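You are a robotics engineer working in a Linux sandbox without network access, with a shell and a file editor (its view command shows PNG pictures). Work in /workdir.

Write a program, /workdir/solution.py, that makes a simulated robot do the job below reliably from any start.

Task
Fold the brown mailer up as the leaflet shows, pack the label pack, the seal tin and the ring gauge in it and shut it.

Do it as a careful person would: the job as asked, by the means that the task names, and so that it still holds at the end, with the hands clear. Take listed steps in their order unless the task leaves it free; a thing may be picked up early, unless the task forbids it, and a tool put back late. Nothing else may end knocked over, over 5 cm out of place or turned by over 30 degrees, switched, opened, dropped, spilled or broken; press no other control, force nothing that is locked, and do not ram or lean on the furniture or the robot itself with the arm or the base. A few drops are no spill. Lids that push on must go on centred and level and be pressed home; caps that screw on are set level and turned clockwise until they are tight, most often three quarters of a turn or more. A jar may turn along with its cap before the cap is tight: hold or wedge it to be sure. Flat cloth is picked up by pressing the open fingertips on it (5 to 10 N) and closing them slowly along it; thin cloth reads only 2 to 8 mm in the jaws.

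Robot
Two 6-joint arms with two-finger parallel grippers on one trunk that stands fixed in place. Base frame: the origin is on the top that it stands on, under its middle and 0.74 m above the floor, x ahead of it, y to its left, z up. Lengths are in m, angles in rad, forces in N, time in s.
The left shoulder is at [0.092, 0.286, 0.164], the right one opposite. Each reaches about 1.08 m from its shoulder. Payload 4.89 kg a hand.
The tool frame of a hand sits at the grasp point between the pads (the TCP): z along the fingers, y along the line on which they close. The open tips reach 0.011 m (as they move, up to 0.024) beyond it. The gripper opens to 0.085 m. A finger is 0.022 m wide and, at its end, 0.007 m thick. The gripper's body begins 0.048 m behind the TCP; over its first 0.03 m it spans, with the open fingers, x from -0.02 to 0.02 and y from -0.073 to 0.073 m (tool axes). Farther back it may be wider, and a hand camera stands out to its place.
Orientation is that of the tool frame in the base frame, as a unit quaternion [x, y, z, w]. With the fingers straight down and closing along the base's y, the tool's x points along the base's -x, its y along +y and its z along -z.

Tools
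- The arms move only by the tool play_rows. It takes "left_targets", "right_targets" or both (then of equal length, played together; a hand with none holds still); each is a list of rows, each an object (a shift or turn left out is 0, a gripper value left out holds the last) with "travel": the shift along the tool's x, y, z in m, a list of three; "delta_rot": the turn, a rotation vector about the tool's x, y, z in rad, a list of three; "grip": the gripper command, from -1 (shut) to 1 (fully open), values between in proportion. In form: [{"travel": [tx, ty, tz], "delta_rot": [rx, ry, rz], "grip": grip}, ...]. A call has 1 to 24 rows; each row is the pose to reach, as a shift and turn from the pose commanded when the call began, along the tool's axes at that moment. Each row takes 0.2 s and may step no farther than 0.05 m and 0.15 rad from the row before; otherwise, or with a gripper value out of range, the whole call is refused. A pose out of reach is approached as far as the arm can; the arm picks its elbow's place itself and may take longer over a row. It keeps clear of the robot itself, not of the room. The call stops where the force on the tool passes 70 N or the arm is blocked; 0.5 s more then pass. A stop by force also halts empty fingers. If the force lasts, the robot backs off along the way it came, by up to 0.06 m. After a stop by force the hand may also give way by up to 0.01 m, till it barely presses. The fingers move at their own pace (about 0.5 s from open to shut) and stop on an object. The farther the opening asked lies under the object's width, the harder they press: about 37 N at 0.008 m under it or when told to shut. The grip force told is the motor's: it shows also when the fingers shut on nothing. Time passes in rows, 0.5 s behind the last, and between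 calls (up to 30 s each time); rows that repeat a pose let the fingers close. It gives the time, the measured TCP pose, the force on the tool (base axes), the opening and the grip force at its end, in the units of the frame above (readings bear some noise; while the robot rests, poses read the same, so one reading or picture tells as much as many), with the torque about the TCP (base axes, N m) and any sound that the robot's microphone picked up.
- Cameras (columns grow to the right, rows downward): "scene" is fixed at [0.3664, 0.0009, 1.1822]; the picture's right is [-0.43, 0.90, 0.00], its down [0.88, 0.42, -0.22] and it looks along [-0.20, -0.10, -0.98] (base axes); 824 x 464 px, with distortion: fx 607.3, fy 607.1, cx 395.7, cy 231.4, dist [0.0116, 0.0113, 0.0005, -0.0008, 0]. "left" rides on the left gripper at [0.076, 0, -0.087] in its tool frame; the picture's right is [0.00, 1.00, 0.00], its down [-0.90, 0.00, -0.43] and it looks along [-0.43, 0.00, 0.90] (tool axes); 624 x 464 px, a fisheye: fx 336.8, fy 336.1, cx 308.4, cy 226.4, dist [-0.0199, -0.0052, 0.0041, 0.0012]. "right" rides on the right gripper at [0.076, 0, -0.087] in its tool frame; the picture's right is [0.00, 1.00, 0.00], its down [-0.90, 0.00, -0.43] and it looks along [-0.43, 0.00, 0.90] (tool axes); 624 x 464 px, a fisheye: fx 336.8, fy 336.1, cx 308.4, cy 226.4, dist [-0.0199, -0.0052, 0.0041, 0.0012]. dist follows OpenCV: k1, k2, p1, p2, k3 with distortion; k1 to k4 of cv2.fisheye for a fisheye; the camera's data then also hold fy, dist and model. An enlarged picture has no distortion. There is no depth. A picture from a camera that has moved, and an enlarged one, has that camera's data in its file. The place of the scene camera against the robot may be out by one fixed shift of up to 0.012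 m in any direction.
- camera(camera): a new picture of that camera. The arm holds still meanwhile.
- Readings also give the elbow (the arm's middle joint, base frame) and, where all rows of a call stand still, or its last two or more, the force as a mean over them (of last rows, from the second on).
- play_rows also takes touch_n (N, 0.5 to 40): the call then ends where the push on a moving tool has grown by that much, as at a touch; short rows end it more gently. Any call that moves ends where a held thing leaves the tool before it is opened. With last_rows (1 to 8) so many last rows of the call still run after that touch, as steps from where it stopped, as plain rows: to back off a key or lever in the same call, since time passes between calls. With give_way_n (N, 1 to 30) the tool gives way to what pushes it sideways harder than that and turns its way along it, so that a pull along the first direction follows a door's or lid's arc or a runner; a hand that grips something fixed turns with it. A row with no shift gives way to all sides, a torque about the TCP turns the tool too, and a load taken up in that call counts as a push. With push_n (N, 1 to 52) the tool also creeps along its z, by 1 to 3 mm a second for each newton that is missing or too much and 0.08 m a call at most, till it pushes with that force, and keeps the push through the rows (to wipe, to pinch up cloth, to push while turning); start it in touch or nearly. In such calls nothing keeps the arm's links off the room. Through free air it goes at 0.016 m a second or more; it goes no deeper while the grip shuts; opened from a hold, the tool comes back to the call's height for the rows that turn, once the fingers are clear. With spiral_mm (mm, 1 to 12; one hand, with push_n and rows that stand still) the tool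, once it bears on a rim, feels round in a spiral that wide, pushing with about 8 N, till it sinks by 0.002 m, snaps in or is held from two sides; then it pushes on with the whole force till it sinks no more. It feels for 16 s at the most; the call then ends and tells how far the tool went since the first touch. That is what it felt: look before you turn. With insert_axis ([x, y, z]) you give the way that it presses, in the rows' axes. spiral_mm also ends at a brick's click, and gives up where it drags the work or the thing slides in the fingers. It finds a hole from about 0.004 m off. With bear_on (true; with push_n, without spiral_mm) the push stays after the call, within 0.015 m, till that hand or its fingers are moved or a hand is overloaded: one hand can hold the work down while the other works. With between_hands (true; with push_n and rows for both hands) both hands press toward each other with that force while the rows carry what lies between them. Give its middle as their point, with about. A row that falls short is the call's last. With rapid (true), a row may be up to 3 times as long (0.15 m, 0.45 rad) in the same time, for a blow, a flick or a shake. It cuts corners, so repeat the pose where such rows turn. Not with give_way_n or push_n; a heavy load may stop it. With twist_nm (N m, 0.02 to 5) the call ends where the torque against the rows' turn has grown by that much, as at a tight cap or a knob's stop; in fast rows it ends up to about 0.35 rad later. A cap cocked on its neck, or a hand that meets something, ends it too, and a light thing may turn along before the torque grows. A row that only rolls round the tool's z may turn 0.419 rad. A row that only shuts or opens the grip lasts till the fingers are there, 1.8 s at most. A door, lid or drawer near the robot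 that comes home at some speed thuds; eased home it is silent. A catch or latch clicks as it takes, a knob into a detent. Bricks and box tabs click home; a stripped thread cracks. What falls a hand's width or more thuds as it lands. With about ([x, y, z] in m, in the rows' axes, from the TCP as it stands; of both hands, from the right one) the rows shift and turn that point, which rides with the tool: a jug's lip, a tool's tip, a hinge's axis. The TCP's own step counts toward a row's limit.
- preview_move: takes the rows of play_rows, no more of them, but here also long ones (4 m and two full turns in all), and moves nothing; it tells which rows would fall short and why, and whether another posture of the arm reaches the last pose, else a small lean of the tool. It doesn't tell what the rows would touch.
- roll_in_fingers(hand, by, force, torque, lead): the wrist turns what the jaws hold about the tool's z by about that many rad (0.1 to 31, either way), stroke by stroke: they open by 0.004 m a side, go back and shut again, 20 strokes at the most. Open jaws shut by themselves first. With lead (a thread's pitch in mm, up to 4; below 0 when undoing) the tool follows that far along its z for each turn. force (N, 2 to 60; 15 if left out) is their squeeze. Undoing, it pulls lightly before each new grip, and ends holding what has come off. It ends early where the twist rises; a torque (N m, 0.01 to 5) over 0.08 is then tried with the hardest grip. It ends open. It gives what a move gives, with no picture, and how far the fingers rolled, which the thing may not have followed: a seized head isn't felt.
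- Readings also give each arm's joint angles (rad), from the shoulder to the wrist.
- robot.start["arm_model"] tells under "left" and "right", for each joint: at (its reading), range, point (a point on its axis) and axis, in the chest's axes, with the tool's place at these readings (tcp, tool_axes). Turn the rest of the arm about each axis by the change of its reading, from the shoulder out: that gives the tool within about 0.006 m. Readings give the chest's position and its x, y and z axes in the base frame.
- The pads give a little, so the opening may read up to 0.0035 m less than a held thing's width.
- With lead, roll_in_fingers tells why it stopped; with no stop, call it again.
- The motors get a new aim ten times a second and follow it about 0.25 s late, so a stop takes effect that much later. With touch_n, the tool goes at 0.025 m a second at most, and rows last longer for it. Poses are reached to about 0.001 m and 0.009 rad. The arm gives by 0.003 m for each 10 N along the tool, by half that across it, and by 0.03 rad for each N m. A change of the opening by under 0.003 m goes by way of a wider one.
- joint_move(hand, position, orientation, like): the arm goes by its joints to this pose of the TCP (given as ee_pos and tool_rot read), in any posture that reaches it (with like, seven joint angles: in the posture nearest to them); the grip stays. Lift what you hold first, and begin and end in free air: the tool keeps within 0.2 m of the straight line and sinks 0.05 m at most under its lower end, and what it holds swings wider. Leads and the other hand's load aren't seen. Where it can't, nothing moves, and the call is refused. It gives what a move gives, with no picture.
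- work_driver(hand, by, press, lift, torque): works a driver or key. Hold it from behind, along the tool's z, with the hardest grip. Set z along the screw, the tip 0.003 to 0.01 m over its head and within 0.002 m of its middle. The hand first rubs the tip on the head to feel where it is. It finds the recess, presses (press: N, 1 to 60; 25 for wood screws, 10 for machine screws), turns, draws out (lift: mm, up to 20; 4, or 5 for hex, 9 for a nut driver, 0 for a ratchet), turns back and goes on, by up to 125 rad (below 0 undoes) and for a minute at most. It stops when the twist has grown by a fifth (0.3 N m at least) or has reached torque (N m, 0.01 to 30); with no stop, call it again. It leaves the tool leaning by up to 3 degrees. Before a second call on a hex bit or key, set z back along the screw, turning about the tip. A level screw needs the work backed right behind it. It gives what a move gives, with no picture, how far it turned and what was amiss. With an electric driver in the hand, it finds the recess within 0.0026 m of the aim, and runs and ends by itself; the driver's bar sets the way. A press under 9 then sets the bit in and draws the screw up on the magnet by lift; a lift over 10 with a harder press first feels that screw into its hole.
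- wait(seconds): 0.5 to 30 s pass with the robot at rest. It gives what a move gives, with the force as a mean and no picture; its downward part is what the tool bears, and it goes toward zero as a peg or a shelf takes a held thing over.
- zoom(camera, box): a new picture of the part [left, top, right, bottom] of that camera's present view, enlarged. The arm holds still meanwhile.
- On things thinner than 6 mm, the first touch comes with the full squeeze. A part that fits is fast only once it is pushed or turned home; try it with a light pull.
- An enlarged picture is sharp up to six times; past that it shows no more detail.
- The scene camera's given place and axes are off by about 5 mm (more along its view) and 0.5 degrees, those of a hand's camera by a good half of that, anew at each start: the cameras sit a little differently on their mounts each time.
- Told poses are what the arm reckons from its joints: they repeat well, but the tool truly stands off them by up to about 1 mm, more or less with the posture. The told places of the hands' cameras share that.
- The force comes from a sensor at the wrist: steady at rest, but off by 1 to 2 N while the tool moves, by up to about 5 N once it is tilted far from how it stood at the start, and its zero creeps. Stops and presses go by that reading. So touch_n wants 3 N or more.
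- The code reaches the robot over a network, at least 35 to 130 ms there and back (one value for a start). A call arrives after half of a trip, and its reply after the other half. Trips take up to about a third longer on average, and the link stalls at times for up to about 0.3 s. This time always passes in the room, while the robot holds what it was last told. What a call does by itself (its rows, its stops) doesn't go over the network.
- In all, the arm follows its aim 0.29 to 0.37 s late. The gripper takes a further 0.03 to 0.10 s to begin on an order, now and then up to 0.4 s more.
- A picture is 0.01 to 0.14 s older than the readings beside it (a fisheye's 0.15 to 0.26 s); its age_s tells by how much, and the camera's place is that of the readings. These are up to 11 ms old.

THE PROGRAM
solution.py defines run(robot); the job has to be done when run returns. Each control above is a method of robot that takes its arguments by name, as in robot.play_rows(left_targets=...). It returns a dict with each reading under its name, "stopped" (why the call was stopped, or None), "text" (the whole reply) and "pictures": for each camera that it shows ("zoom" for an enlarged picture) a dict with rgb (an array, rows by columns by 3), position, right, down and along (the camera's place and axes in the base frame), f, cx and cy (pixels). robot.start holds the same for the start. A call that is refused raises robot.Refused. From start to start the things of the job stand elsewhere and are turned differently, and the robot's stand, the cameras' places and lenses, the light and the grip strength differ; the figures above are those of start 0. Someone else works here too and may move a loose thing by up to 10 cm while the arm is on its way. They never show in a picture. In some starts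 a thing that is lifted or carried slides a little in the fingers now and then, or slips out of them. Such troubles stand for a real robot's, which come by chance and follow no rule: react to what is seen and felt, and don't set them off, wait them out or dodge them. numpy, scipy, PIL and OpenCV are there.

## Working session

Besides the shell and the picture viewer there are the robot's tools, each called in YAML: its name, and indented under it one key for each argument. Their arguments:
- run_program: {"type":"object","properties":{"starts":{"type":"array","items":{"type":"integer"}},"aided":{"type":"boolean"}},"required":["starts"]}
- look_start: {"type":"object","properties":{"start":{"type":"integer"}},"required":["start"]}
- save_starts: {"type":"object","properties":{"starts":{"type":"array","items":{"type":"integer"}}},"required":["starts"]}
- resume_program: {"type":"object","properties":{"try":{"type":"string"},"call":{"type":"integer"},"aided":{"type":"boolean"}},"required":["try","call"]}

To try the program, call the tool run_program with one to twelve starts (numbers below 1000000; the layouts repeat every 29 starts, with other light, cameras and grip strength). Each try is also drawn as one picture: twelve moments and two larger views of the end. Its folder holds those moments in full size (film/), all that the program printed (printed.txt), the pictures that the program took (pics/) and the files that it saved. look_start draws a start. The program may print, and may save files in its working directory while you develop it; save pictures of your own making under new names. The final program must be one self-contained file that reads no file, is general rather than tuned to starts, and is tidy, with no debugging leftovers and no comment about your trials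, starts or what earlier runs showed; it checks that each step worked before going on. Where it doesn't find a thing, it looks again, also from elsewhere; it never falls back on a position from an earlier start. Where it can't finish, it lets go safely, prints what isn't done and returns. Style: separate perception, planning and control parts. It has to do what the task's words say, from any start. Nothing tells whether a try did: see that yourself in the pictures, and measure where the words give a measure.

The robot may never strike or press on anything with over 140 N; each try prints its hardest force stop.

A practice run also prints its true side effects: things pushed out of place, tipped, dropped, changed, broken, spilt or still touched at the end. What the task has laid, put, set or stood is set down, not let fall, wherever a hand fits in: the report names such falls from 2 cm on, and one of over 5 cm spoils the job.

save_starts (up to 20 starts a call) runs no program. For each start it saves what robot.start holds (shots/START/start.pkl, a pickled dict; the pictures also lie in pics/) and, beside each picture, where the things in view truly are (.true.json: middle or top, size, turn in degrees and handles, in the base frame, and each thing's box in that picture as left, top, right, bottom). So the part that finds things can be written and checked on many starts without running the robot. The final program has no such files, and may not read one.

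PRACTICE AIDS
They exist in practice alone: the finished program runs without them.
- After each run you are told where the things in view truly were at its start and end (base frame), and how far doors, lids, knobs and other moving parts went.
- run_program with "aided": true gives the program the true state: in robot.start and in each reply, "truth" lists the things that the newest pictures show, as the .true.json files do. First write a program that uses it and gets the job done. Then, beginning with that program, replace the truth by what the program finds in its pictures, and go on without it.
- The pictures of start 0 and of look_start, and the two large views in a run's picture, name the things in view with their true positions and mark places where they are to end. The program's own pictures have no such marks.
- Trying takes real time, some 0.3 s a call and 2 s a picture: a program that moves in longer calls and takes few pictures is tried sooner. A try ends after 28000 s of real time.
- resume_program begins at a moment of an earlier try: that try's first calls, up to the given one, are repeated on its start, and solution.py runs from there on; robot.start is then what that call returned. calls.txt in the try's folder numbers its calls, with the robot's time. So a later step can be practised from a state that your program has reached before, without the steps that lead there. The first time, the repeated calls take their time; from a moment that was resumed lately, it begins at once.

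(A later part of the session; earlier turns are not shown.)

```bash
cd /workdir; cat src/e_job.py
```

```text
# ======================================================================================
# The job
# ======================================================================================

OVERFOLD = 146  # from here a crease springs back to about a right angle
Hold = namedtuple('Hold', 'hand at part box newtons unloaded')  # a hand presses the mailer on the table


class Job:
    def __init__(self, robot):
        self.world = World()
        self.arms = Arms(robot, self.world)
        self.eyes = Eyes(robot, self.arms, self.world)
        self.holding = None
        self.pinching = set()
        self.rolled = set()   # the hands that have felt their side wall rolled over
        self.fallen = set()   # the things that have slipped and not been set down since
        self.posts = {}       # for each hand, where it last stood to watch the mailer, and the mailer's place then
        self.place = None

    # ---- getting about and looking ----

    def free_hands(self):
        busy = self.pinching | ({self.holding.hand} if self.holding else set())
        return [hand for hand in HANDS if hand not in busy]

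    def make_room(self, hand, poses):
        """Swing the other arm aside, if it is idle and near this hand's way."""
        idle = OTHER[hand]
        if idle in self.free_hands():
            spots = np.array([self.arms.aim[idle], *swung_aside(idle)])
            costs = pose_costs(self.world.passing(hand, poses), idle, spots, self.world.opening[idle])
            best = np.argmin(costs + 0.1 * np.arange(len(spots)))
            if best:
                self.arms.travel(idle, spots[best])

    def go(self, hand, goal, opening=None):
        """Take a hand through free air to a pose; if there is no way, the other arm tries making one."""
        world, idle = self.world, OTHER[hand]
        with contextlib.suppress(Blocked):
            return self.arms.travel(hand, goal, opening)
        for aside in swung_aside(idle)[::-1] if idle in self.free_hands() and idle not in world.loads else ():
            with contextlib.suppress(Blocked):
                if np.isfinite(pose_costs(world.passing(hand, [goal]), idle, aside, world.opening[idle])[0]):
                    plan_travel(world.passing(idle, [aside]), hand, goal, world.opening[hand])
                    self.arms.travel(idle, aside)
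                    break
        self.arms.travel(hand, goal, opening)

    def view(self, hand, *viewpoint):
        at = plan_view(self.world, hand, *viewpoint)
        self.make_room(hand, [at])
        self.go(hand, at, MAX_OPENING)
        return self.eyes.shoot(hand)

    def withdraw(self, hand):
        """Take a hand out of the way, to where its camera sees the mailer from the front and the side."""
        world, arms = self.world, self.arms
        if hand not in self.posts or apart(self.posts[hand][1], world.box)[0] > 40:
            middle = apply(world.box, (0, 20, 65))
            self.posts[hand] = plan_view(world, hand, middle, 58 * MIRROR[hand][1], 47, 390), world.box
        if max(apart(arms.aim[hand], self.posts[hand][0])) > 0.05:
            self.go(hand, self.posts[hand][0], MAX_OPENING)

    def withdraw_all(self):
        """Withdraw the free hands; one may have to wait for the other."""
        for hand in sorted(self.free_hands(), key=lambda hand: self.arms.aim[hand][1, 3] * MIRROR[hand][1]) * 2:
            with contextlib.suppress(Failed):
                self.withdraw(hand)

    def look(self, *creases):
        """Measure where the mailer is and how far these creases are folded.
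        If the pictures do not fit, look from elsewhere too, and doubt every crease."""
        world, eyes = self.world, self.eyes
        self.withdraw_all()
        if not eyes.track([eyes.shoot(hand) for hand in self.free_hands()], creases):
            self.let_go()
            self.withdraw_all()
            views = [eyes.shoot(hand) for hand in HANDS]
            for hand in HANDS:
                with contextlib.suppress(Failed):
                    views.append(self.view(hand, apply(world.box, (0, 20, 50)), 25 * MIRROR[hand][1], 62, 440))
                    self.withdraw(hand)
            if not eyes.track(views, [name for name in list(PANELS)[1:] if 'top' not in name and 'inner' not in name]):
                raise Failed('the mailer is not seen lying on the table as it should')
        if self.holding and apart(self.holding.box, world.box)[0] > 12:
            self.let_go()

    def survey(self):
        """Find the table's edge, the mailer and the things, and learn how the cameras sit."""
        world, eyes, views = self.world, self.eyes, []
        for hand in HANDS:
            self.arms.settle(hand)
        for spot, heading in (((190, 330, 0), 15), ((220, 100, 0), 45)):
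            views += [self.view(hand, spot * MIRROR[hand], heading * MIRROR[hand][1], 68, 500) for hand in HANDS]
            eyes.find_table_edge(views)
            if eyes.find_mailer(views):
                break
        else:
            raise Failed('the mailer is nowhere to be seen')
        middle, close = apply(world.box, (0, 50, 0)), []
        for hand in HANDS:
            sign = MIRROR[hand][1]
            for heading, height, distance, roll in ((20, 62, 440, 0), (45, 68, 430, 130)):
                close.append(self.view(hand, middle, heading * sign, height, distance, roll * sign))
            self.withdraw(hand)
            close.append(eyes.shoot(hand))
        if not eyes.calibrate(close):
            self.look()
        eyes.find_things(views + close, list(SIZES))
        for name in SIZES:
            if name not in world.things:
                self.search(name)

    def search(self, name, near=None):
        """Look for a thing: where it was last, then all over the table."""
        world = self.world
        world.things.pop(name, None)
        spots = [(x, y * sign, 0) for x, y in ((170, 520), (60, 200), (260, 250)) for sign in (1, -1)]
        for spot in ([] if near is None else [near * (1, 1, 0), world.box[:3, 3]]) + spots:
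            hand = 'left' if spot[1] > 0 else 'right'
            self.withdraw_all()
            try:
                view = self.view(hand, np.array(spot, float), -20 * MIRROR[hand][1], 62, 340)
            except Failed:
                continue
            self.eyes.find_things([view], [name])
            if name in world.things:
                return
        raise Failed(f'the {name} is nowhere to be seen')

    # ---- skills ----

    def hold(self, hand, at, part, newtons=28):
        """Press the mailer on the table with the shut fingertips."""
        arms = self.arms
        self.make_room(hand, [at, shifted(at, 40 * UP)])
        self.go(hand, shifted(at, 14 * UP), 0)
        unloaded = arms.force(hand)
        arms.move(hand, [shifted(at, 3 * UP)], 40)
        arms.move(hand, [shifted(at, -4 * UP)], 10, stay=2)
        arms.push(hand, -UP, newtons, unloaded)
        self.holding = Hold(hand, at, part, self.world.box, newtons, unloaded)

    def let_go(self):
        if self.holding:
            (hand, at, *_), self.holding = self.holding, None
            self.arms.move(hand, [shifted(at, 2 * UP), shifted(at, 16 * UP)], 50)

    def holds(self, hand, part):
        """Whether this hand holds this part already, and if so, see that it still presses.
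        Any other hold is given up."""
        if self.holding and (self.holding.hand, self.holding.part) != (hand, part):
            other = self.holding.hand
            self.let_go()
            if other != hand:
                self.withdraw(other)
        if self.holding:
            self.arms.push(hand, -UP, self.holding.newtons - 3, self.holding.unloaded)
        return bool(self.holding)

    def hold_side(self, hand, scenes, with_other=False):
        if not self.holds(hand, 'side'):
            sign = self.world.sign(hand)
            spot = 182 * sign, np.clip(self.world.box[0, 3] + 42 - self.world.table_edge, 8, 38)
            self.hold(hand, plan_hold(hand, spot, (10 * sign, -20), scenes, with_other), 'side')

    def hold_rim(self, hand, poses):
        """Hold the box by a side wall, clear of the poses that the other hand will go through."""
        self.hold(hand, plan_rim_hold(self.world.passing(OTHER[hand], poses), hand), 'rim', 26)

    def straddle(self, hand, poses, opening):
        """Bring the open fingers to the first of the poses that the hand is to go through."""
        before = shifted(poses[0], -58 * poses[0][:3, 2])
        self.make_room(hand, [before, *poses])
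        self.go(hand, before, opening)
        self.pinching.add(hand)
        self.arms.move(hand, poses[:1], 80)

    def pinch(self, hand, poses, opening=36):
        self.straddle(hand, poses, opening)
        self.arms.grip(hand, 0)
        self.check_pinch(hand)

    def check_pinch(self, hand):
        if not 1.2 < self.world.opening[hand] < 6:
            raise Failed(f'the {hand} hand does not have the card')

    def lead(self, hand, poses, speed=60):
        """Move the card that a hand pinches, and see that it stays in the fingers."""
        self.arms.move(hand, poses, speed)
        self.check_pinch(hand)

    def unpinch(self, hand):
        self.pinching.discard(hand)
        self.arms.grip(hand, max(30, self.world.opening[hand] + 12))
        self.arms.nudge(hand, -68 * self.arms.aim[hand][:3, 2], 120)

    def back_off(self):
        """After a mishap: open pinches and draw low hands back; a hand that holds the mailer down stays."""
        arms = self.arms
        for hand in self.free_hands() + list(self.pinching):
            with contextlib.suppress(Failed):
                if hand in self.pinching:
                    self.unpinch(hand)
                elif arms.aim[hand][2, 3] < 230:
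                    if self.world.opening[hand] > 2:
                        arms.grip(hand, min(self.world.opening[hand] + 20, MAX_OPENING))
                    arms.move(hand, [shifted(arms.aim[hand], 15 * UP - 30 * arms.aim[hand][:3, 2])], 50)
        if self.holding and self.holding.part in ('rim', 'back'):
            self.let_go()

    def feel_table(self, hand, at):
        """How far off the arm's height is at a pose just over the table; 0 if the table ends before it."""
        arms = self.arms
        arms.move(hand, [shifted(at, 2 * UP)], 40, stay=1)
        unloaded, sag = arms.force(hand), arms.aim[hand][2, 3] - arms.pose(hand)[2, 3]
        arms.move(hand, [shifted(at, -UP * (TIP_CLEAR + 1.2))], 4, stay=2)
        if arms.press(hand, -UP, 2.0, unloaded, 1.5) is None:
            return 0.0
        return sag + arms.pose(hand)[2, 3] + TIP_CLEAR - at[2, 3]

    def lift_edge(self, hand, poses, folds, inward, overhangs):
        """Take a flat flap up by its edge. On the table the fingertip has only 2 mm of the edge and soon slips,
        so it just starts the crease, and then takes the edge again where that now stands off the table."""
        arms = self.arms
        before = shifted(poses[0], -9 * inward)
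        arms.travel(hand, shifted(before, 14 * UP), 0)
        unloaded = arms.force(hand)
        low = UP * (-9 if overhangs else self.feel_table(hand, before)); self.log('table', low[2])
        arms.move(hand, [shifted(before, low + 0.3 * UP), shifted(poses[0], low + inward)], 14, stay=2)
        bite = 1 + arms.push(hand, inward, 12 if overhangs else 15, unloaded); self.log('edge', round(bite, 1))
        if not overhangs:
            start = [shifted(at, low + inward * bite) for at, fold in zip(poses, folds) if 0 < fold < 32]
            arms.move(hand, start, 60); self.log('start')
            arms.move(hand, [shifted(before, UP * (start[-1][2, 3] - before[2, 3])), shifted(before, 6 * UP)], 70); self.log('drop')
            low += 1.5 * UP
            arms.move(hand, [shifted(before, low), shifted(poses[0], low + bite * inward)], 25)
            bite += arms.push(hand, inward, 12, unloaded); self.log('edge', round(bite, 1))
        arms.move(hand, [shifted(at, inward * bite * np.interp(fold, (25, 60), (1, 0))
                                 + UP * np.interp(fold, (0, 15, 30, 60), (low[2], min(low[2], -3), -5, 0)))
                         for at, fold in zip(poses[1:], folds[1:])], 50); self.log('lifted')

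    def stroke(self, hand, approach, push, retreat, stay, newtons=0, sway=()):
        """Push a flap through the keys, and on downwards till it resists with some force;
        keep it there for a while, so that the crease sets, and let it spring back."""
        arms = self.arms
        poses = plan_stroke(self.world, hand, [approach._replace(touching=())] + push + retreat, sway=sway)[1]
        arms.travel(hand, poses[0], 0)
        arms.move(hand, poses[1:1 + len(push)], 55, stay=2)
        if newtons:
            unloaded = arms.force(hand) - 2.5 * UP
            arms.nudge(hand, -6 * UP, 10, stay=2)
            for _ in range(2):
                arms.press(hand, -UP, newtons, unloaded, 5)
                arms.wait(stay / 2)
        else:
            arms.wait(stay)
        self.log('over')
        arms.move(hand, poses[1 + len(push):], 70)

    def overfold(self, hand, crease, spot, top, stay, sway=()):
        """Fold a small flap far over, pushing at spot(angle), so that it springs back to a right angle."""
        world, start, rest = self.world, self.world.angles[crease], rest_angle(top)

        def key(angle, gap=0.0):
            return push_key(world, crease, angle, spot(angle), gap)
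        self.stroke(hand, key(start, 14), [key(a) for a in np.linspace(start, top, int((top - start) / 12) + 2)],
                    [key(a) for a in np.linspace(top, rest, 5)[1:]] + [key(rest - 5, 12)], stay, 0, sway)
        world.angles[crease] = rest

    # ---- folding ----

    def start_front(self, worker, top=135):
        world, arms, holder, crease = self.world, self.arms, OTHER[worker], 'front wall'
        sign = world.sign(worker)
        check_card(world.sweep(crease, (15, 30, 45, 60, 90)), False)
        if not self.holds(holder, 'floor'):
            self.hold(holder, plan_hold(holder, (0, 25), (-15 * sign, 25), world.sweep(crease, (0, top))), 'floor')
        self.look()
        if not self.holding:
            raise Failed('the mailer has been moved')
        spot, folds = (30 * sign, -106), (0, 8, 18, 28, 38, 48, 60)
        lift = lift_keys(world, crease, (spot[0], -123), (0, -1), folds)
        push = [push_key(world, crease, a, spot) for a in np.linspace(72, top, 6)]
        back = [push_key(world, crease, a, spot, gap) for a, gap in ((110, 0), (90, 0), (72, 0), (62, 12))]
        poses = plan_stroke(world, worker, lift + push + back)[1]
        overhangs = min(apply(world.box, (spot[0] + x, -123, 0))[0] for x in (-13, 13)) > world.table_edge + 8
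        self.lift_edge(worker, poses[:len(lift)], folds, world.along((0, 1, 0)), overhangs)
        arms.move(worker, poses[len(lift):], 55)
        world.angles[crease] = rest_angle(top, held=False)
        self.let_go()

    def start_back(self, worker, goal, tilt=66):
< truncated lines 296-368 >
...and, tilt=56):
        """Start the crease of the far side wall by tipping the box sideways on it."""
        world, arms = self.world, self.arms
        self.holds(hand, None)
        crease, tilts = f'{world.side(OTHER[hand])} outer wall', np.linspace(0, tilt, 6)
        upright = world.imagine(self.place, {'front wall': 89})
        first, *poses = plan_pinch(hand, 'front wall', [world] + [upright.tipped(crease, a) for a in tilts],
                                   (-45, -30, 30, 45), False)
        poses = [shifted(at, UP * a / 18) for at, a in zip(poses, tilts)]
        self.pinch(hand, [first, *poses])
        world.box = self.place
        self.lead(hand, poses)
        arms.wait(4); self.log('tipped', world.opening[hand])
        self.lead(hand, poses[-2::-1])
        world.angles.update({'front wall': 86, crease: rest_angle(tilt) - 4})
        self.unpinch(hand)

    def roll_side(self, worker):
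        """Roll a side wall over its ears, while the other hand keeps the back wall upright."""
        world, arms, holder = self.world, self.arms, OTHER[worker]
        upright = world.imagine(angles={'back wall': 91, 'lid': 0, 'tuck flap': 0})
        keys = roll_keys(upright, world.side(worker))
        poses = plan_stroke(upright, worker, keys, False, [95])[1]
        held, found = plan_pinch(holder, 'tuck flap', [upright.passing(worker, poses), world], (0, 20, 40))
        self.pinch(holder, [found, held], 76)
        arms.move(holder, [between(found, held, 0.5), held], 40, stay=1)
        world.angles.update(upright.angles); self.log('upright')
        arms.travel(worker, poses[0], keys[0].opening)
        stops = [(at, key.opening) for at, key in zip(poses, keys)]
        arms.move(worker, stops[1:-5], 45); self.log('rolling')
        self.pinching.add(worker)
        arms.move(worker, stops[-5:], 30, stay=1); self.log('rolled')
        world.angles.update(keys[-1].angles)
        self.drive_home(worker)
        self.unpinch(holder)

    def drive_home(self, hand):
        """Squeeze a rolled wall, which brings its tabs over the slots, and press it down till both click."""
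        world, arms = self.world, self.arms
        arms.grip(hand, 0); self.log('pinch', world.opening[hand])
        if world.opening[hand] > 13:
            arms.nudge(hand, 5 * UP, 8, stay=2); self.log('up', world.opening[hand])
        if not 7 < world.opening[hand] < 13:
            raise Failed('the side wall is not rolled over')
        self.rolled.add(hand)
        for newtons, most in ((20, 20), (30, 10), (38, 8), (46, 8), (54, 8)):
            if arms.clicks >= 2 or arms.press(hand, -UP, newtons, np.zeros(3), most) is None:
                break
            self.log('down')
        self.unpinch(hand)

    def seat_side(self, hand):
        """Take a wall that is rolled but not locked once more."""
        keys = roll_keys(self.world, self.world.side(hand))[-1:]
        at = plan_stroke(self.world, hand, keys, with_other=False)[1][0]
        self.straddle(hand, [at], 30)
        self.drive_home(hand)

    def fold_wing(self, worker):
        world, holder = self.world, OTHER[worker]
        self.pinch(holder, plan_pinch(holder, 'tuck flap', [world], (30, 45)), 60)
        self.overfold(worker, f'{world.side(worker)} lid wing', lambda _: (126 * world.sign(worker), 186), 152, 8)
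        self.unpinch(holder)

    def fold_tuck(self, hand):
        """Crease the tuck flap only so far that it will still press on the front wall and keep the lid shut."""
        world, arms = self.world, self.arms
        folds = np.linspace(world.angles['tuck flap'], 104, 9)
        poses = plan_pinch(hand, 'tuck flap', world.sweep('tuck flap', folds), (20, 40), False)
        self.hold_rim(OTHER[hand], poses)
        self.pinch(hand, poses, 50)
        arms.move(hand, poses[1:], 60)
        arms.wait(8); self.log('tucked')
        arms.move(hand, [at for at, fold in zip(poses, folds) if fold > 60][::-1], 60)
        world.angles['tuck flap'] = 60
        self.unpinch(hand)
        self.let_go()

    def shut(self, hand):
        world, arms = self.world, self.arms
        keys = shut_keys(world, world.sign(hand))
        poses = plan_stroke(world, hand, keys, with_other=False)[1]
        self.hold_rim(OTHER[hand], poses)
        arms.travel(hand, shifted(poses[0], -30 * poses[0][:3, 2]), keys[0].opening)
        stops = [(at, key.opening) for at, key in zip(poses, keys)]
        arms.move(hand, stops[:2], 30, stay=1); self.log('astride')
        arms.move(hand, stops[2:5], 30, stay=1); self.log('36')
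        arms.move(hand, stops[5:8], 30, stay=1); self.log('swung')
        arms.move(hand, stops[8:11], 30); self.log('entered')
        arms.move(hand, stops[11:], 30, stay=1); self.log('home')
        arms.wait(15)
        world.angles.update({'lid': 90, 'tuck flap': 90})
        arms.nudge(hand, 40 * UP, 40)
        self.let_go()

    def press_lid(self, hand):
        world = self.world
        keys = [push_key(world, 'lid', angle, (0, 190), gap) for angle, gap in ((74, 12), (78, 0), (86, 0), (93, 0))]
        self.stroke(hand, keys[0], keys[1:], keys[:1], 20)

    def is_shut(self):
        for hand in HANDS:
            with contextlib.suppress(Failed):
                middle = apply(self.world.box, (0, -20, 70))
                return self.eyes.sees_shut(self.view(hand, middle, 68 * MIRROR[hand][1], 20, 320, 180))
        return False

    # ---- carrying ----

    def choose(self, planner, name, *more):
        """The best plan of either hand for moving a thing; the other arm is swung aside if it has to be."""
        world = self.world
        self.withdraw_all()
        options = [(planner(world, hand, name, *more), None) for hand in HANDS]
        if min(plan.cost for plan, _ in options) > 8:
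            options += [(planner(world.passing(OTHER[hand], [at]), hand, name, *more), at)
                        for hand in HANDS for at in swung_aside(OTHER[hand])]
        plan, aside = min(options, key=lambda option: option[0].cost + 2 * (option[1] is not None))
        if np.isinf(plan.cost):
            raise Blocked(f'no hand can move the {name}')
        if aside is not None:
            self.arms.travel(OTHER[plan.hand], aside)
        return plan

    def approach(self, name, targets):
        """Bring a hand over a thing, and make sure from there that it still lies where it did."""
        world, arms = self.world, self.arms
        carry = self.choose(plan_carry, name, targets)
        for _ in range(4):
            lay = world.things[name]
            self.go(carry.hand, shifted(carry.pick, 45 * UP), pick_opening(name))
            if not self.eyes.locate(self.eyes.shoot(carry.hand), name):
                self.search(name, lay[:3, 3])
                carry = self.choose(plan_carry, name, targets)
            elif apart(lay, world.things[name])[0] < 10 and apart(lay, world.things[name])[1] < 0.15:
                return carry._replace(pick=world.things[name] @ np.linalg.inv(lay) @ carry.pick)
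            else:
                carry = plan_carry(world, carry.hand, name, targets)
                if carry.cost > 12:
                    carry = self.choose(plan_carry, name, targets)
        raise Failed(f'the {name} does not stay where it is seen')

    def set_down(self, hand, name, at, grasp):
        world, arms = self.world, self.arms
        self.go(hand, above(at, 55))
        arms.move(hand, [above(at, 25), shifted(at, 9 * UP)], 50, stay=2)
        unloaded = arms.force(hand)
        arms.move(hand, [shifted(at, UP)], 12, stay=2)
        arms.press(hand, -UP, 2.5, unloaded, 20); self.log('felt')
        del world.loads[hand]
        world.things[name] = at @ np.linalg.inv(grasp)
        self.fallen.discard(name)
        arms.grip(hand, pick_opening(name))
        arms.move(hand, [shifted(at, 15 * UP), above(at, 55)], 70)

    def carry(self, name, targets):
        """Take a thing to one of the targets, and see where it has come to lie."""
        world, arms = self.world, self.arms
        if name not in world.things:
            self.search(name)
        _, hand, pick, place, grasp = self.approach(name, targets)
        arms.move(hand, [shifted(pick, 45 * UP), pick], 60, stay=1)
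        arms.grip(hand, 0); self.log('grip', hand, world.opening[hand])
        if abs(world.opening[hand] - SIZES[name][1]) > 4:
            arms.grip(hand, pick_opening(name))
            raise Failed(f'the fingers missed the {name}')
        rise, spheres = 60 if world.is_packed(name) else 30, thing_spheres(name)
        world.loads[hand] = np.column_stack([apply(np.linalg.inv(grasp), spheres[:, :3]), spheres[:, 3]])
        del world.things[name]
        try:
            arms.move(hand, [above(pick, rise)], 80)
            self.set_down(hand, name, place, grasp)
        except Slipped as trouble:
            print(trouble)
            del world.loads[hand]
            self.fallen.add(name)
            return self.search(name, arms.pose(hand)[:3, 3])
        except Failed:
            if hand in world.loads:
                self.set_down(hand, name, pick, grasp)
            raise
        if not self.eyes.locate(self.eyes.shoot(hand), name):
            self.search(name, place[:3, 3])

    def put_aside(self, name, places):
        """Take a thing to a free spot; if no hand can grasp it where it lies, push it into the open."""
        try:
            self.carry(name, free_spots(self.world, name, places))
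        except Blocked:
            self.search(name, self.world.things[name][:3, 3])
            _, hand, poses = self.choose(plan_shove, name)
            self.go(hand, poses[0], 0)
            self.arms.move(hand, poses[1:], 25)
            self.search(name, poses[-1][:3, 3])

    # ---- the whole ----

    def achieve(self, what, is_done, step, hands, creases=(), tries=4):
        """Try a step, with each of the hands in turn, till a look shows that it has worked."""
        for hand in (hands * tries)[:tries]:
            if is_done():
                return
            try:
                step(hand)
            except Failed as trouble:
                print(f'{what}: {trouble}')
                self.back_off()
            self.look(*creases)
        if not is_done():
            raise Failed(f'{what} did not work')

    def fold(self, crease, least, step, hands, also=()):
        self.achieve(f'folding the {crease}', lambda: self.world.angles[crease] > least, step, hands, (crease, *also))

    def clear_way(self, places):
        for name in in_the_way(self.world, places):
            self.achieve(f'moving the {name} aside',
                         lambda: name in self.world.things and name not in in_the_way(self.world, places),
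                         lambda _: self.put_aside(name, places), HANDS)

    def is_in_place(self):
        distance, angle = apart(self.world.box, self.place)
        return distance < 18 and angle < 0.08 and self.world.box[0, 3] < self.world.table_edge - 17

    def centre(self, hands):
        self.achieve('sliding the mailer', self.is_in_place, self.slide, hands)

    def fold_ears(self, hands):
        for hand, end in itertools.product(hands, ('back', 'front')):
            self.fold(f'{self.world.side(hand)} {end} ear', 80, lambda _: self.fold_ear(hand, end), (hand,),
                      [f'{end} wall'])

    def lock_side(self, hand):
        world, self.arms.clicks = self.world, 0
        outer, top, inner = family(f'{world.side(hand)} outer wall')

        def is_rolled():
            return hand in self.rolled and world.angles[outer] > 80
        self.fold(outer, 14, self.start_side, (OTHER[hand],), ['front wall', 'back wall'])
        self.achieve(f'locking the {outer}', lambda: is_rolled() and self.arms.clicks >= 2,
                     lambda _: self.seat_side(hand) if is_rolled() else self.roll_side(hand), (hand,),
                     [outer, 'back wall', 'lid'])
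        ears = f'{world.side(hand)} front ear', f'{world.side(hand)} back ear'
        world.angles.update({outer: 90, top: 81, inner: 99, **dict.fromkeys(ears, 90)})
        world.locked.update((outer, top, inner, *ears))

    def raise_walls(self):
        world = self.world
        first, self.place = plan_places(world); self.log('places', first[:2, 3], self.place[:2, 3])
        self.clear_way([world.box, first, self.place])
        hands = HANDS if world.box[1, 3] < 0 else HANDS[::-1]
        self.fold('front wall', 45, self.start_front, hands)
        hands = HANDS if first[1, 3] < 0 else HANDS[::-1]
        self.fold('back wall', 14, lambda hand: self.start_back(hand, first), hands, ['front wall'])
        hands = (OTHER[self.holding.hand], self.holding.hand) if self.holding else hands
        self.fold('back wall', 72, self.overfold_back, hands)
        self.centre(hands)
        self.fold('front wall', 76, self.overfold_front, hands)
        self.fold_ears(hands)
        self.let_go()
        self.look('front wall', 'back wall')
        for hand in hands:
            self.lock_side(hand)
        self.centre(hands)

    def pack(self, name, layer):
        """The things go into one pile in the middle, where neither the wings nor the tuck flap come."""
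        world = self.world

        def is_done():
            return world.is_packed(name) and name not in self.fallen and all(abs(
                apply(np.linalg.inv(world.box), world.things[name][:3, 3])[:2] - (0, 3)) < (16, 8 + 8 * bool(layer)))

        def step(_):
            try:
                self.carry(name, world.box @ pose([turn(UP, 90), turn(UP, 270)], (0, 3, CARD + layer * THING_HEIGHT)))
            except Blocked:  # no grasp suits both places, so the thing goes to a handier one first
                self.put_aside(name, [world.box] * 2)
        self.achieve(f'packing the {name}', is_done, step, HANDS, tries=6)

    def close(self):
        world = self.world
        for hand in HANDS:
            self.fold(f'{world.side(hand)} lid wing', 83, self.fold_wing, (hand,), ['lid'])
        self.fold('tuck flap', 48, self.fold_tuck, HANDS[::-1], ['lid'])
        self.achieve('shutting the lid', lambda: world.angles['lid'] > 74 and self.is_shut(),
                     lambda hand: self.press_lid(hand) if world.angles['lid'] > 74 else self.shut(hand),
                     HANDS[::-1], ['lid', 'tuck flap'])


class Rehearsal(Job):
    """The job in thought, with the mailer at some place, to see whether there is room for its steps."""

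    def __init__(self, job, place):
        self.world = copy.deepcopy(job.world)
        self.arms = ImaginedArms(job.arms, self.world)
        self.holding, self.pinching, self.rolled, self.posts, self.place = None, set(), set(), {}, place
        self.world.put_box(place)
        for hand in HANDS:
            self.arms.play(hand, [(swung_aside(hand)[0], MAX_OPENING)])

    def look(self, *creases):
        self.withdraw_all()

    def check_pinch(self, hand):
        pass

    def drive_home(self, hand):
        self.unpinch(hand)
```

```bash
cd /workdir; sed -n 294,372p src/e_job.py; cat src/z_run.py
```

```text
    def start_back(self, worker, goal, tilt=66):
        """Slide the mailer to a place and start the back crease: one hand keeps the back wall flat
        while the other tips the floor up."""
        world, arms, holder = self.world, self.arms, OTHER[worker]
        front, rest, sign = world.angles['front wall'], rest_angle(tilt), world.sign(worker)
        scenes = [world.imagine(goal @ folded('back wall', -a), {'back wall': a, 'front wall': front - 0.3 * a})
                  for a in np.linspace(0, tilt, 7)]
        check_card(scenes + scenes[0].sweep('back wall', (10, 20, 30, 40)), False)
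        first, *poses = plan_pinch(worker, 'front wall', [world] + scenes, (60, 45), False)
        self.let_go()
        self.pinch(worker, [first, between(first, poses[0], 0.5), *poses])
        self.lead(worker, [shifted(poses[0], 0.5 * UP)], 70)
        world.box = goal; self.log('slid')
        at = plan_hold(holder, (-55 * sign, 104), (-20 * sign, 10), [world.passing(worker, poses)], True)
        self.hold(holder, at, 'back')
        self.lead(worker, poses[1:])
        arms.wait(4); self.log('tipped', world.opening[worker])
        self.lead(worker, poses[-2:2:-1])
        self.let_go()
        arms.nudge(holder, world.along((-130 * sign, 0, 100)), 120)
        self.lead(worker, poses[2::-1]); self.log('down')
        world.angles['back wall'] = rest - 3
        beside = world.passing(worker, [poses[0], shifted(poses[0], -68 * poses[0][:3, 2])])
        self.hold_side(holder, beside.sweep('back wall', (rest, 90, 120, OVERFOLD)), True)
        self.unpinch(worker)

    def overfold_back(self, worker):
        world, crease = self.world, 'back wall'
        start, sign = world.angles[crease], world.sign(worker)
        self.hold_side(OTHER[worker], world.sweep(crease, (start, 90, 120, OVERFOLD)))
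        check_card(world.sweep(crease, np.linspace(start, 90, 5)), False)

        def at_edge(angle, gap=0.0, overlap=16):
            return edge_key(world, crease, angle, (99 * sign, 223), gap, overlap)

        def on_face(angle, x, y, gap=0.0):
            return push_key(world, crease, angle, (x * sign, y), gap)
        self.stroke(worker, at_edge(start, 18, 32),
                    [at_edge(a, 0, overlap) for a, overlap in zip(np.linspace(start, 92, 6), (26, 20, 16, 16, 16, 16))]
                    + [on_face(104, 85, 195), on_face(116, 60, 145), on_face(127, 40, 112), on_face(137, 40, 113)],
                    [on_face(135, 40, 110), on_face(115, 50, 125), on_face(100, 60, 150), on_face(84, 70, 180, 14)],
                    10, 10)
        world.angles[crease] = rest_angle(OVERFOLD)

    def overfold_front(self, worker):
        world, crease = self.world, 'front wall'
        start, spot = world.angles[crease], (20 * world.sign(worker), -110)
        self.hold_side(OTHER[worker], world.sweep(crease, (start, OVERFOLD)))
        self.stroke(worker, push_key(world, crease, start - 4, spot, 12),
                    [push_key(world, crease, a, spot) for a in np.linspace(start, 137, 8)],
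                    [push_key(world, crease, a, spot, gap)
                     for a, gap in ((135, 0), (118, 0), (100, 0), (82, 0), (78, 12))], 10, 10)
        world.angles[crease] = rest_angle(OVERFOLD)

    def slide(self, hand):
        """Slide the mailer by its front wall to the place of work."""
        world = self.world
        self.holds(OTHER[hand], 'side')
        poses = plan_pinch(hand, 'front wall', [world, world.imagine(self.place)], (30, 45), bool(self.holding))
        self.pinch(hand, poses)
        self.let_go()
        self.arms.move(hand, [shifted(poses[1], 0.5 * UP)], 70, stay=1)
        world.box = self.place
        self.unpinch(hand)

    def fold_ear(self, worker, end):
        """The push ends low on the ear, where it bends the ear's wall out least."""
        world, y = self.world, 1 if end == 'back' else -1
        self.hold_side(OTHER[worker], [world])
        self.overfold(worker, f'{world.side(worker)} {end} ear',
                      lambda angle: (131 * world.sign(worker), y * np.interp(angle, (40, 90), (80, 69))), 154, 6,
                      (84, 91) if end == 'back' else ())

    def start_side(self, hand, tilt=56):
        """Start the crease of the far side wall by tipping the box sideways on it."""
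        world, arms = self.world, self.arms
        self.holds(hand, None)
        crease, tilts = f'{world.side(OTHER[hand])} outer wall', np.linspace(0, tilt, 6)


def run(robot):
    job = Job(robot)
    steps = [('find the mailer and the things', job.survey), ('fold the mailer up', job.raise_walls)]
    steps += [(f'pack the {name}', lambda name=name, layer=layer: job.pack(name, layer))
              for layer, name in enumerate(SIZES)]
    steps += [('shut the mailer', job.close)]
    while steps:
        try:
            steps[0][1]()
        except (Failed, robot.Refused) as trouble:
            print(f'Giving up: {trouble}. Not done: ' + '; '.join(what for what, _ in steps))
            job.back_off()
            with contextlib.suppress(Failed):
                job.let_go()
            return
        steps.pop(0)
    print('The mailer is folded, packed and shut.')
```

```bash
cd /workdir; cat src/a_model.py
```

```text
"""Fold the mailer, pack the three things in it and shut it.

Lengths are in mm and angles in degrees, except for joint angles and at the robot's interface.
The box frame lies under the middle of the mailer's floor: X to the box's right, Y towards the lid.
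The parts of this file: models, perception, planning, control, the job.
"""
import contextlib
import copy
import itertools
import re
from collections import namedtuple

import cv2
import numpy as np
from scipy.optimize import least_squares
from scipy.sparse.csgraph import dijkstra
from scipy.spatial.transform import Rotation

# ======================================================================================
# Models: frames, the card, the arms
# ======================================================================================

HANDS = ('left', 'right')
OTHER = {'left': 'right', 'right': 'left'}
SIDES = {'left': -1, 'right': 1}
UP = np.array([0.0, 0.0, 1.0])


class Failed(Exception):
    """A step could not be planned or did not work."""


class Blocked(Failed):
    """There is no room for an arm or the card to get where it should."""


class Slipped(Failed):
    """A thing is not in the fingers."""


def pose(rotation=np.eye(3), position=(0, 0, 0)):
    """4x4 frame(s) from rotation(s) and position(s)."""
    rotation, position = np.asarray(rotation, float), np.asarray(position, float)
    frame = np.zeros(np.broadcast_shapes(rotation.shape[:-2], position.shape[:-1]) + (4, 4))
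    frame[..., :3, :3], frame[..., :3, 3], frame[..., 3, 3] = rotation, position, 1
    return frame


def turn(axis, angle):
    return Rotation.from_rotvec(np.radians(angle) * np.asarray(axis, float)).as_matrix()


def turn_about(point, axis, angle):
    spin = turn(axis, angle)
    return pose(spin, point - spin @ np.asarray(point, float))


def flat_pose(x, y, yaw):
    return pose(turn(UP, yaw), (x, y, 0))


def yaw_of(frame):
    return np.degrees(np.arctan2(frame[1, 0], frame[0, 0]))


def apply(frame, points):
    return np.asarray(points, float) @ frame[:3, :3].T + frame[:3, 3]


def shifted(frame, by):
    return pose(frame[..., :3, :3], frame[..., :3, 3] + by)


def apart(a, b):
    """Distance and angle (rad) between two frames."""
    return np.linalg.norm(a[:3, 3] - b[:3, 3]), Rotation.from_matrix(a[:3, :3].T @ b[:3, :3]).magnitude()


def between(a, b, share):
    spin = Rotation.from_matrix(a[:3, :3].T @ b[:3, :3]).as_rotvec()
    return pose(a[:3, :3] @ Rotation.from_rotvec(spin * share).as_matrix(),
                a[:3, 3] + (b[:3, 3] - a[:3, 3]) * share)


# ---- the card ----

CARD = 3.0
Panel = namedtuple('Panel', 'parent out hinge outline')  # out: from the hinge to the free edge


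def rectangle(x0, x1, y0, y1):
    return [(x0, y0), (x1, y0), (x1, y1), (x0, y1)]


def cut_panels():
    """The blank as it lies flat, each panel after its parent."""
    panels = {
        'floor': (None, (0, 0), 0, rectangle(-93.3, 93.3, -56.5, 56.5)),
        'front wall': ('floor', (0, -1), 56.5, rectangle(-90, 90, -123, -56.5)),
        'back wall': ('floor', (0, 1), 56.5, rectangle(-90, 90, 56.5, 123.5)),
        'lid': ('back wall', (0, 1), 123.5, rectangle(-82, 82, 123.5, 233)),
        'tuck flap': ('lid', (0, 1), 233, [(-77, 233), (77, 233), (77, 273), (71.1, 287.1), (57, 293),
                                           (-57, 293), (-71.1, 287.1), (-77, 273)]),
    }
    ear = np.array([(90, 59.5), (141.5, 59.5), (141.5, 105), (118, 119), (90, 121)])
    wing = [(82, 126), (104, 131), (122, 143), (134, 158), (139.5, 172), (139.5, 205), (82, 226)]
    for side, sign in SIDES.items():
        for name, parent, hinge, outline in (
                ('front ear', 'front wall', 90, ear * (1, -1)),
                ('back ear', 'back wall', 90, ear),
                ('lid wing', 'lid', 82, wing),
                ('outer wall', 'floor', 93.3, rectangle(93.3, 160.3, -57.5, 57.5)),
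                ('wall top', f'{side} outer wall', 160.3, rectangle(160.3, 167.1, -54, 54)),
                ('inner wall', f'{side} wall top', 167.1, rectangle(167.1, 231, -51, 51))):
            panels[f'{side} {name}'] = (parent, (sign, 0), hinge, np.array(outline) * (sign, 1))
    return {name: Panel(parent, np.array([*out, 0.0]), hinge, np.array(outline, float))
            for name, (parent, out, hinge, outline) in panels.items()}


def edge_lines(outline):
    """Outward normals and offsets of a convex outline's edges."""
    run = np.roll(outline, -1, 0) - outline
    normals = run[:, ::-1] * (1, -1) / np.linalg.norm(run, axis=1)[:, None]
    normals *= np.sign(((outline - outline.mean(0)) * normals).sum(1))[:, None]
    return normals, (normals * outline).sum(1)


PANELS = cut_panels()
EDGES = {name: edge_lines(panel.outline) for name, panel in PANELS.items()}


def family(crease):
    """A panel and all that hangs on it."""
    names = [crease]
    for name, panel in PANELS.items():
        if panel.parent in names:
            names.append(name)
    return tuple(names)


def folded(name, angle):
    panel = PANELS[name]
    return turn_about(panel.out * panel.hinge + UP * CARD / 2, np.cross(panel.out, UP), angle)


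def panel_frames(angles):
    """For each panel, the frame that takes its points on the flat blank to the box frame."""
    frames = {'floor': np.eye(4)}
    for name, panel in PANELS.items():
        if panel.parent:
            frames[name] = frames[panel.parent] @ folded(name, angles.get(name, 0))
    return frames


def rest_angle(fold, held=True):
    """Where a crease springs back to from this fold, at once or after being held."""
    return max(0.0, (0.63 if held else 0.53) * (fold - 8))


# ---- the things to pack ----

SIZES = {'label pack': (85, 52), 'seal tin': (52, 52), 'ring gauge': (53, 53)}
THING_HEIGHT = 16.0


def thing_spheres(name):
    """A thing as spheres in its own frame, which lies under its middle with x along its length."""
    length, width = SIZES[name]
    if length == width:
        rim = np.exp(1j * np.radians(np.arange(0, 360, 30))) * (width / 2 - 7)
        spots = zip(rim.real, rim.imag)
    else:
        spots = itertools.product(np.linspace(-1, 1, 7) * (length / 2 - 7), np.linspace(-1, 1, 4) * (width / 2 - 7))
    return np.array([(x, y, THING_HEIGHT / 2, THING_HEIGHT / 2) for x, y in spots])


# ---- the arms: the right one is the mirror image of the left ----

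SHOULDER = np.array([60.0, 420.0, 164.0])
JOINT_LOW = np.array([-2.967, -1.658, 0.035, -1.152, -2.967, -3.054])
JOINT_HIGH = np.array([2.967, 1.955, 2.862, 4.765, 2.967, 3.054])
UPPER_ARM, FOREARM, WRIST_DROP, WRIST_OFFSET, TOOL_LENGTH = 425.0, 392.0, 100.0, 134.0, 242.0
MIRROR = {'left': np.array([1.0, 1, 1]), 'right': np.array([1.0, -1, 1])}
FOOT_ROOM = 106.0  # the robot lets no hand come nearer than this to the axis of an arm's foot
MAX_OPENING = 85.0
CAMERA_MOUNT = pose(turn((0, 1, 0), -25.5) @ turn(UP, 90), (76, 0, -87))  # axes: right, down, along


def arm_points(hand, joints):
    """Joint places and link directions for rows of joint angles."""
    q = np.atleast_2d(joints).T[..., None]
    out = np.cos(q[0]) * (1, 0, 0) - np.sin(q[0]) * (0, 1, 0)
    side = np.cross(UP, out)
    upper = np.sin(q[1]) * out + np.cos(q[1]) * UP
    fore = np.sin(q[1] + q[2]) * out + np.cos(q[1] + q[2]) * UP
    drop = np.cos(q[1] + q[2] - q[3]) * out - np.sin(q[1] + q[2] - q[3]) * UP
    z = -np.cos(q[4]) * side - np.sin(q[4]) * np.cross(drop, side)
    x = -np.cos(q[5]) * drop + np.sin(q[5]) * np.cross(z, drop)
    elbow = SHOULDER + UPPER_ARM * upper - 7 * side
    wrist1 = elbow + FOREARM * fore
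    wrist2 = wrist1 - (WRIST_OFFSET - 7) * side
    wrist3 = wrist2 + WRIST_DROP * drop
    points = dict(base=SHOULDER + 0 * side, side=side, upper=upper, fore=fore, drop=drop, z=z, x=x,
                  shoulder=SHOULDER - 138 * side, elbow=elbow, wrist1=wrist1, wrist2=wrist2,
                  wrist3=wrist3, tcp=wrist3 + TOOL_LENGTH * z)
    points = {name: value * MIRROR[hand] for name, value in points.items()}
    points['y'] = np.cross(points['z'], points['x'])
    return points


def tool_poses(hand, joints):
    p = arm_points(hand, joints)
    return pose(np.stack([p['x'], p['y'], p['z']], -1), p['tcp'])


def joints_for(hand, poses):
    """Elbow-up joint angles for tool poses, and their distance from the joint limits (< 0: none)."""
    poses = np.reshape(poses, (-1, 4, 4))
    x, z, tcp = (poses[:, :3, i] * MIRROR[hand] for i in (0, 2, 3))
    wrist = tcp - TOOL_LENGTH * z - SHOULDER
    radius = np.hypot(wrist[:, 0], wrist[:, 1])
    pan = -np.arctan2(wrist[:, 1], wrist[:, 0]) - np.arcsin(np.clip(WRIST_OFFSET / radius, -1, 1))
    pan = (pan + np.pi) % (2 * np.pi) - np.pi
    out = np.stack([np.cos(pan), -np.sin(pan), 0 * pan], 1)
    side = np.cross(UP, out)
    swing = np.arccos(np.clip(-(z * side).sum(1), -0.9999, 0.9999))
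    drop = np.cross(z, side) / np.sin(swing)[:, None]
    reach = wrist - WRIST_DROP * drop
    ahead, above = (reach * out).sum(1), reach[:, 2]
    cosine = (ahead ** 2 + above ** 2 - UPPER_ARM ** 2 - FOREARM ** 2) / (2 * UPPER_ARM * FOREARM)
    elbow = np.arccos(np.clip(cosine, -1, 1))
    lift = np.arctan2(ahead, above) - np.arctan2(FOREARM * np.sin(elbow), UPPER_ARM + FOREARM * np.cos(elbow))
    pitch = (lift + elbow - np.arctan2(-drop[:, 2], (drop * out).sum(1)) + 1.335) % (2 * np.pi) - 1.335
    roll = np.arctan2((x * np.cross(z, drop)).sum(1), -(x * drop).sum(1))
    joints = np.stack([pan, lift, elbow, pitch, swing, roll], 1)
    room = np.minimum(joints - JOINT_LOW, JOINT_HIGH - joints).min(1)
    room = np.minimum(room, np.sin(swing) - 0.25)
    return joints, np.where((radius > WRIST_OFFSET + 5) & (abs(cosine) < 1), room, -1)


def arm_capsules(p, opening=0.0):
    """The links as capsules (starts, ends, radii), from the base to the hand."""
    side, x, y, z, tcp = p['side'], p['x'], p['y'], p['z'], p['tcp']
    starts, ends, radii = zip(
        (p['base'] - 100 * UP, p['base'] + 20 * UP, 60),
        (p['shoulder'] - 20 * side, p['shoulder'] + 100 * side, 60),
        (p['shoulder'], p['shoulder'] + 400 * p['upper'], 50),
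        (p['elbow'] - 140 * side, p['elbow'] - 20 * side, 55),
        (p['elbow'] + 10 * p['fore'], p['wrist1'], 38),
        (p['wrist1'] + 20 * side, p['wrist1'] - 120 * side, 40),
        (p['wrist2'] - 10 * p['drop'], p['wrist2'] + 110 * p['drop'], 40),
        (p['wrist3'] - 20 * z, p['wrist3'] + 80 * z, 40),
        (tcp - 150 * z, tcp - 100 * z, 40),
        (tcp - 65 * z - 45 * y, tcp - 65 * z + 45 * y, 20),
        (tcp - 40 * z, tcp + 12 * z, 13),
        (tcp - 100 * z + 76 * x, tcp - 115 * z + 40 * x, 18),
        (tcp - 98 * z - 40 * x, tcp - 110 * z - 40 * x, 20),
        *((tcp - 40 * z + 0.7 * spread * y, tcp + 5 * z + 0.5 * spread * y, 13) for spread in (-opening, opening)))
    return np.stack(starts, 1), np.stack(ends, 1), np.array(radii, float)


MAST = (np.array([[(0, 0, -20), (-70, 0, 95), (-3, 0, 100), (-68, 0, 400.0)]]),
        np.array([[(0, 0, 30), (45, 0, 95), (-68, 0, 400), (-170, 0, 760.0)]]), np.array([50, 30, 20, 20.0]))
OWN_PAIRS = np.array([(i, j) for i in range(5) for j in range(i + 4, 13)]).T


def tip_reach(opening):
    """How far the fingertips stand beyond the TCP."""
    return np.sqrt(57.15 ** 2 - (opening / 2 - 5) ** 2) - 32.8


def hand_spheres(opening):
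    """The hand as spheres in the tool frame: rows of x, y, z, radius."""
    half, tip = opening / 2, tip_reach(opening)
    inner = np.array([half + 7.7, tip - 44.3])
    outer = inner + (17.9, -6.5)
    swing = np.arccos((half - 5) / 57.15) - 0.855
    knuckle = (30.6, -83.5) + 31.7 * np.array([np.cos(swing - 0.12), np.sin(swing - 0.12)])
    finger = [(x, half + 3.5, tip - depth, 4.5) for x in (-6.5, 0, 6.5) for depth in (4.5, 13, 22, 32)]
    finger += [(0, half + 7, tip - depth, 6.5) for depth in (13, 23, 33)]
    finger += [(x, *point, 7) for x in (-6.5, 6.5) for point in np.linspace(outer, knuckle, 4)]
    finger += [(x, *point, 7) for x in (-12, 12) for point in np.linspace(inner, (12.7, -77), 4)]
    finger += [(0, *(inner + outer) / 2 + (0, 5), 9), (0, *(knuckle + (30.6, -83.5)) / 2, 12)]
    body = [(0, y, -84, 20) for y in (-20, 0, 20)] + [(0, 0, z, 39) for z in (-118, -150, -185, -220, -255)]
    body += [(78, y, -97, 16) for y in (-8, 8)] + [(50, 0, -112, 16), (-39, 0, -98, 19), (-39, 0, -120, 19)]
    return np.vstack([finger, np.array(finger) * (1, -1, 1, 1), body])


SHUT_TIP = np.array([(x * a, y * b, z) for x, y, z in ((11, 5.7, 24), (7, 12.7, 17.7))
                     for a in (-1, 1) for b in (-1, 1)])


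def robot_spheres(world, with_hands=True):
    """The mast and both arms as spheres in the base frame; without the hands, they end at the forearms."""
    spheres, capsules = [], list(zip(MAST[0][0], MAST[1][0], MAST[2]))
    for hand in HANDS:
        starts, ends, radii = arm_capsules(arm_points(hand, world.joints[hand]))
        capsules += list(zip(starts[0], ends[0], radii + 6 * with_hands))[:8 if with_hands else 5]
        spheres.append([*SHOULDER[:2] * MIRROR[hand][:2], 10, 78])
        if with_hands:
            own, tool = hand_spheres(world.opening[hand]), tool_poses(hand, world.joints[hand])[0]
            spheres.append(np.column_stack([apply(tool, own[:, :3]), own[:, 3] + 2]))
    for start, end, radius in capsules:
        spheres.append(np.linspace((*start, radius), (*end, radius), int(np.linalg.norm(end - start) / 20) + 2))
    return np.vstack(spheres)


class World:
    """What the program believes: the box, the table's edge, loose things and the arms."""

    def __init__(self):
        self.box = None
        self.angles = dict.fromkeys(PANELS, 0.0)
        self.locked = set()
        self.table_edge = np.inf      # the x at which the free table ends
        self.walled = False           # whether it ends there because the leaflet stands on it
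        self.table_ends = -np.inf, np.inf
        self.things = {}
        self.loads = {}
        self.joints = {}
        self.opening = {}

    def imagine(self, box=None, angles=(), joints=()):
        """A copy with another place of the box, other creases or other (rows of) joint angles."""
        other = copy.copy(self)
        other.box = self.box if box is None else box
        other.angles, other.joints = {**self.angles, **dict(angles)}, {**self.joints, **dict(joints)}
        return other

    def tipped(self, crease, angle, angles=()):
        """A copy in which a panel still lies flat, and the floor is tipped up about the crease to it."""
        return self.imagine(self.box @ folded(crease, -angle), {crease: angle, **dict(angles)})

    def sweep(self, crease, angles):
        return [self.imagine(angles={crease: angle}) for angle in angles]

    def passing(self, hand, poses):
        """A copy in which an arm fills all the room that it takes on its way through some poses."""
        return self.imagine(joints={hand: joints_for(hand, np.array(poses))[0]})

    def along(self, direction):
        """A direction of the box frame in the base frame."""
        return self.box[:3, :3] @ np.asarray(direction, float)

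    def sign(self, hand):
        """+1 for the arm on the box's right, -1 for the other."""
        return 1 if self.box[1, 0] * MIRROR[hand][1] > 0 else -1

    def side(self, hand):
        return 'right' if self.sign(hand) > 0 else 'left'

    def is_packed(self, name):
        return name in self.things and all(abs(apply(np.linalg.inv(self.box), self.things[name][:3, 3]))
                                           < (85, 55, 55))

    def frame(self, panel):
        return self.box @ panel_frames(self.angles)[panel]

    def put_box(self, box):
        """Give the box another place, and with it what is packed."""
        move = box @ np.linalg.inv(self.box)
        self.things = {name: move @ at if self.is_packed(name) else at for name, at in self.things.items()}
        self.box = box

    def from_leaflet(self, points):
        """How far points are from the room that is left to the leaflet, which leans back."""
        if not self.walled:
            return np.full(points.shape[:-1], np.inf)
        return np.maximum(0.89 * (self.table_edge + points[..., 2] / 2 - points[..., 0]), points[..., 2] - 275)
```

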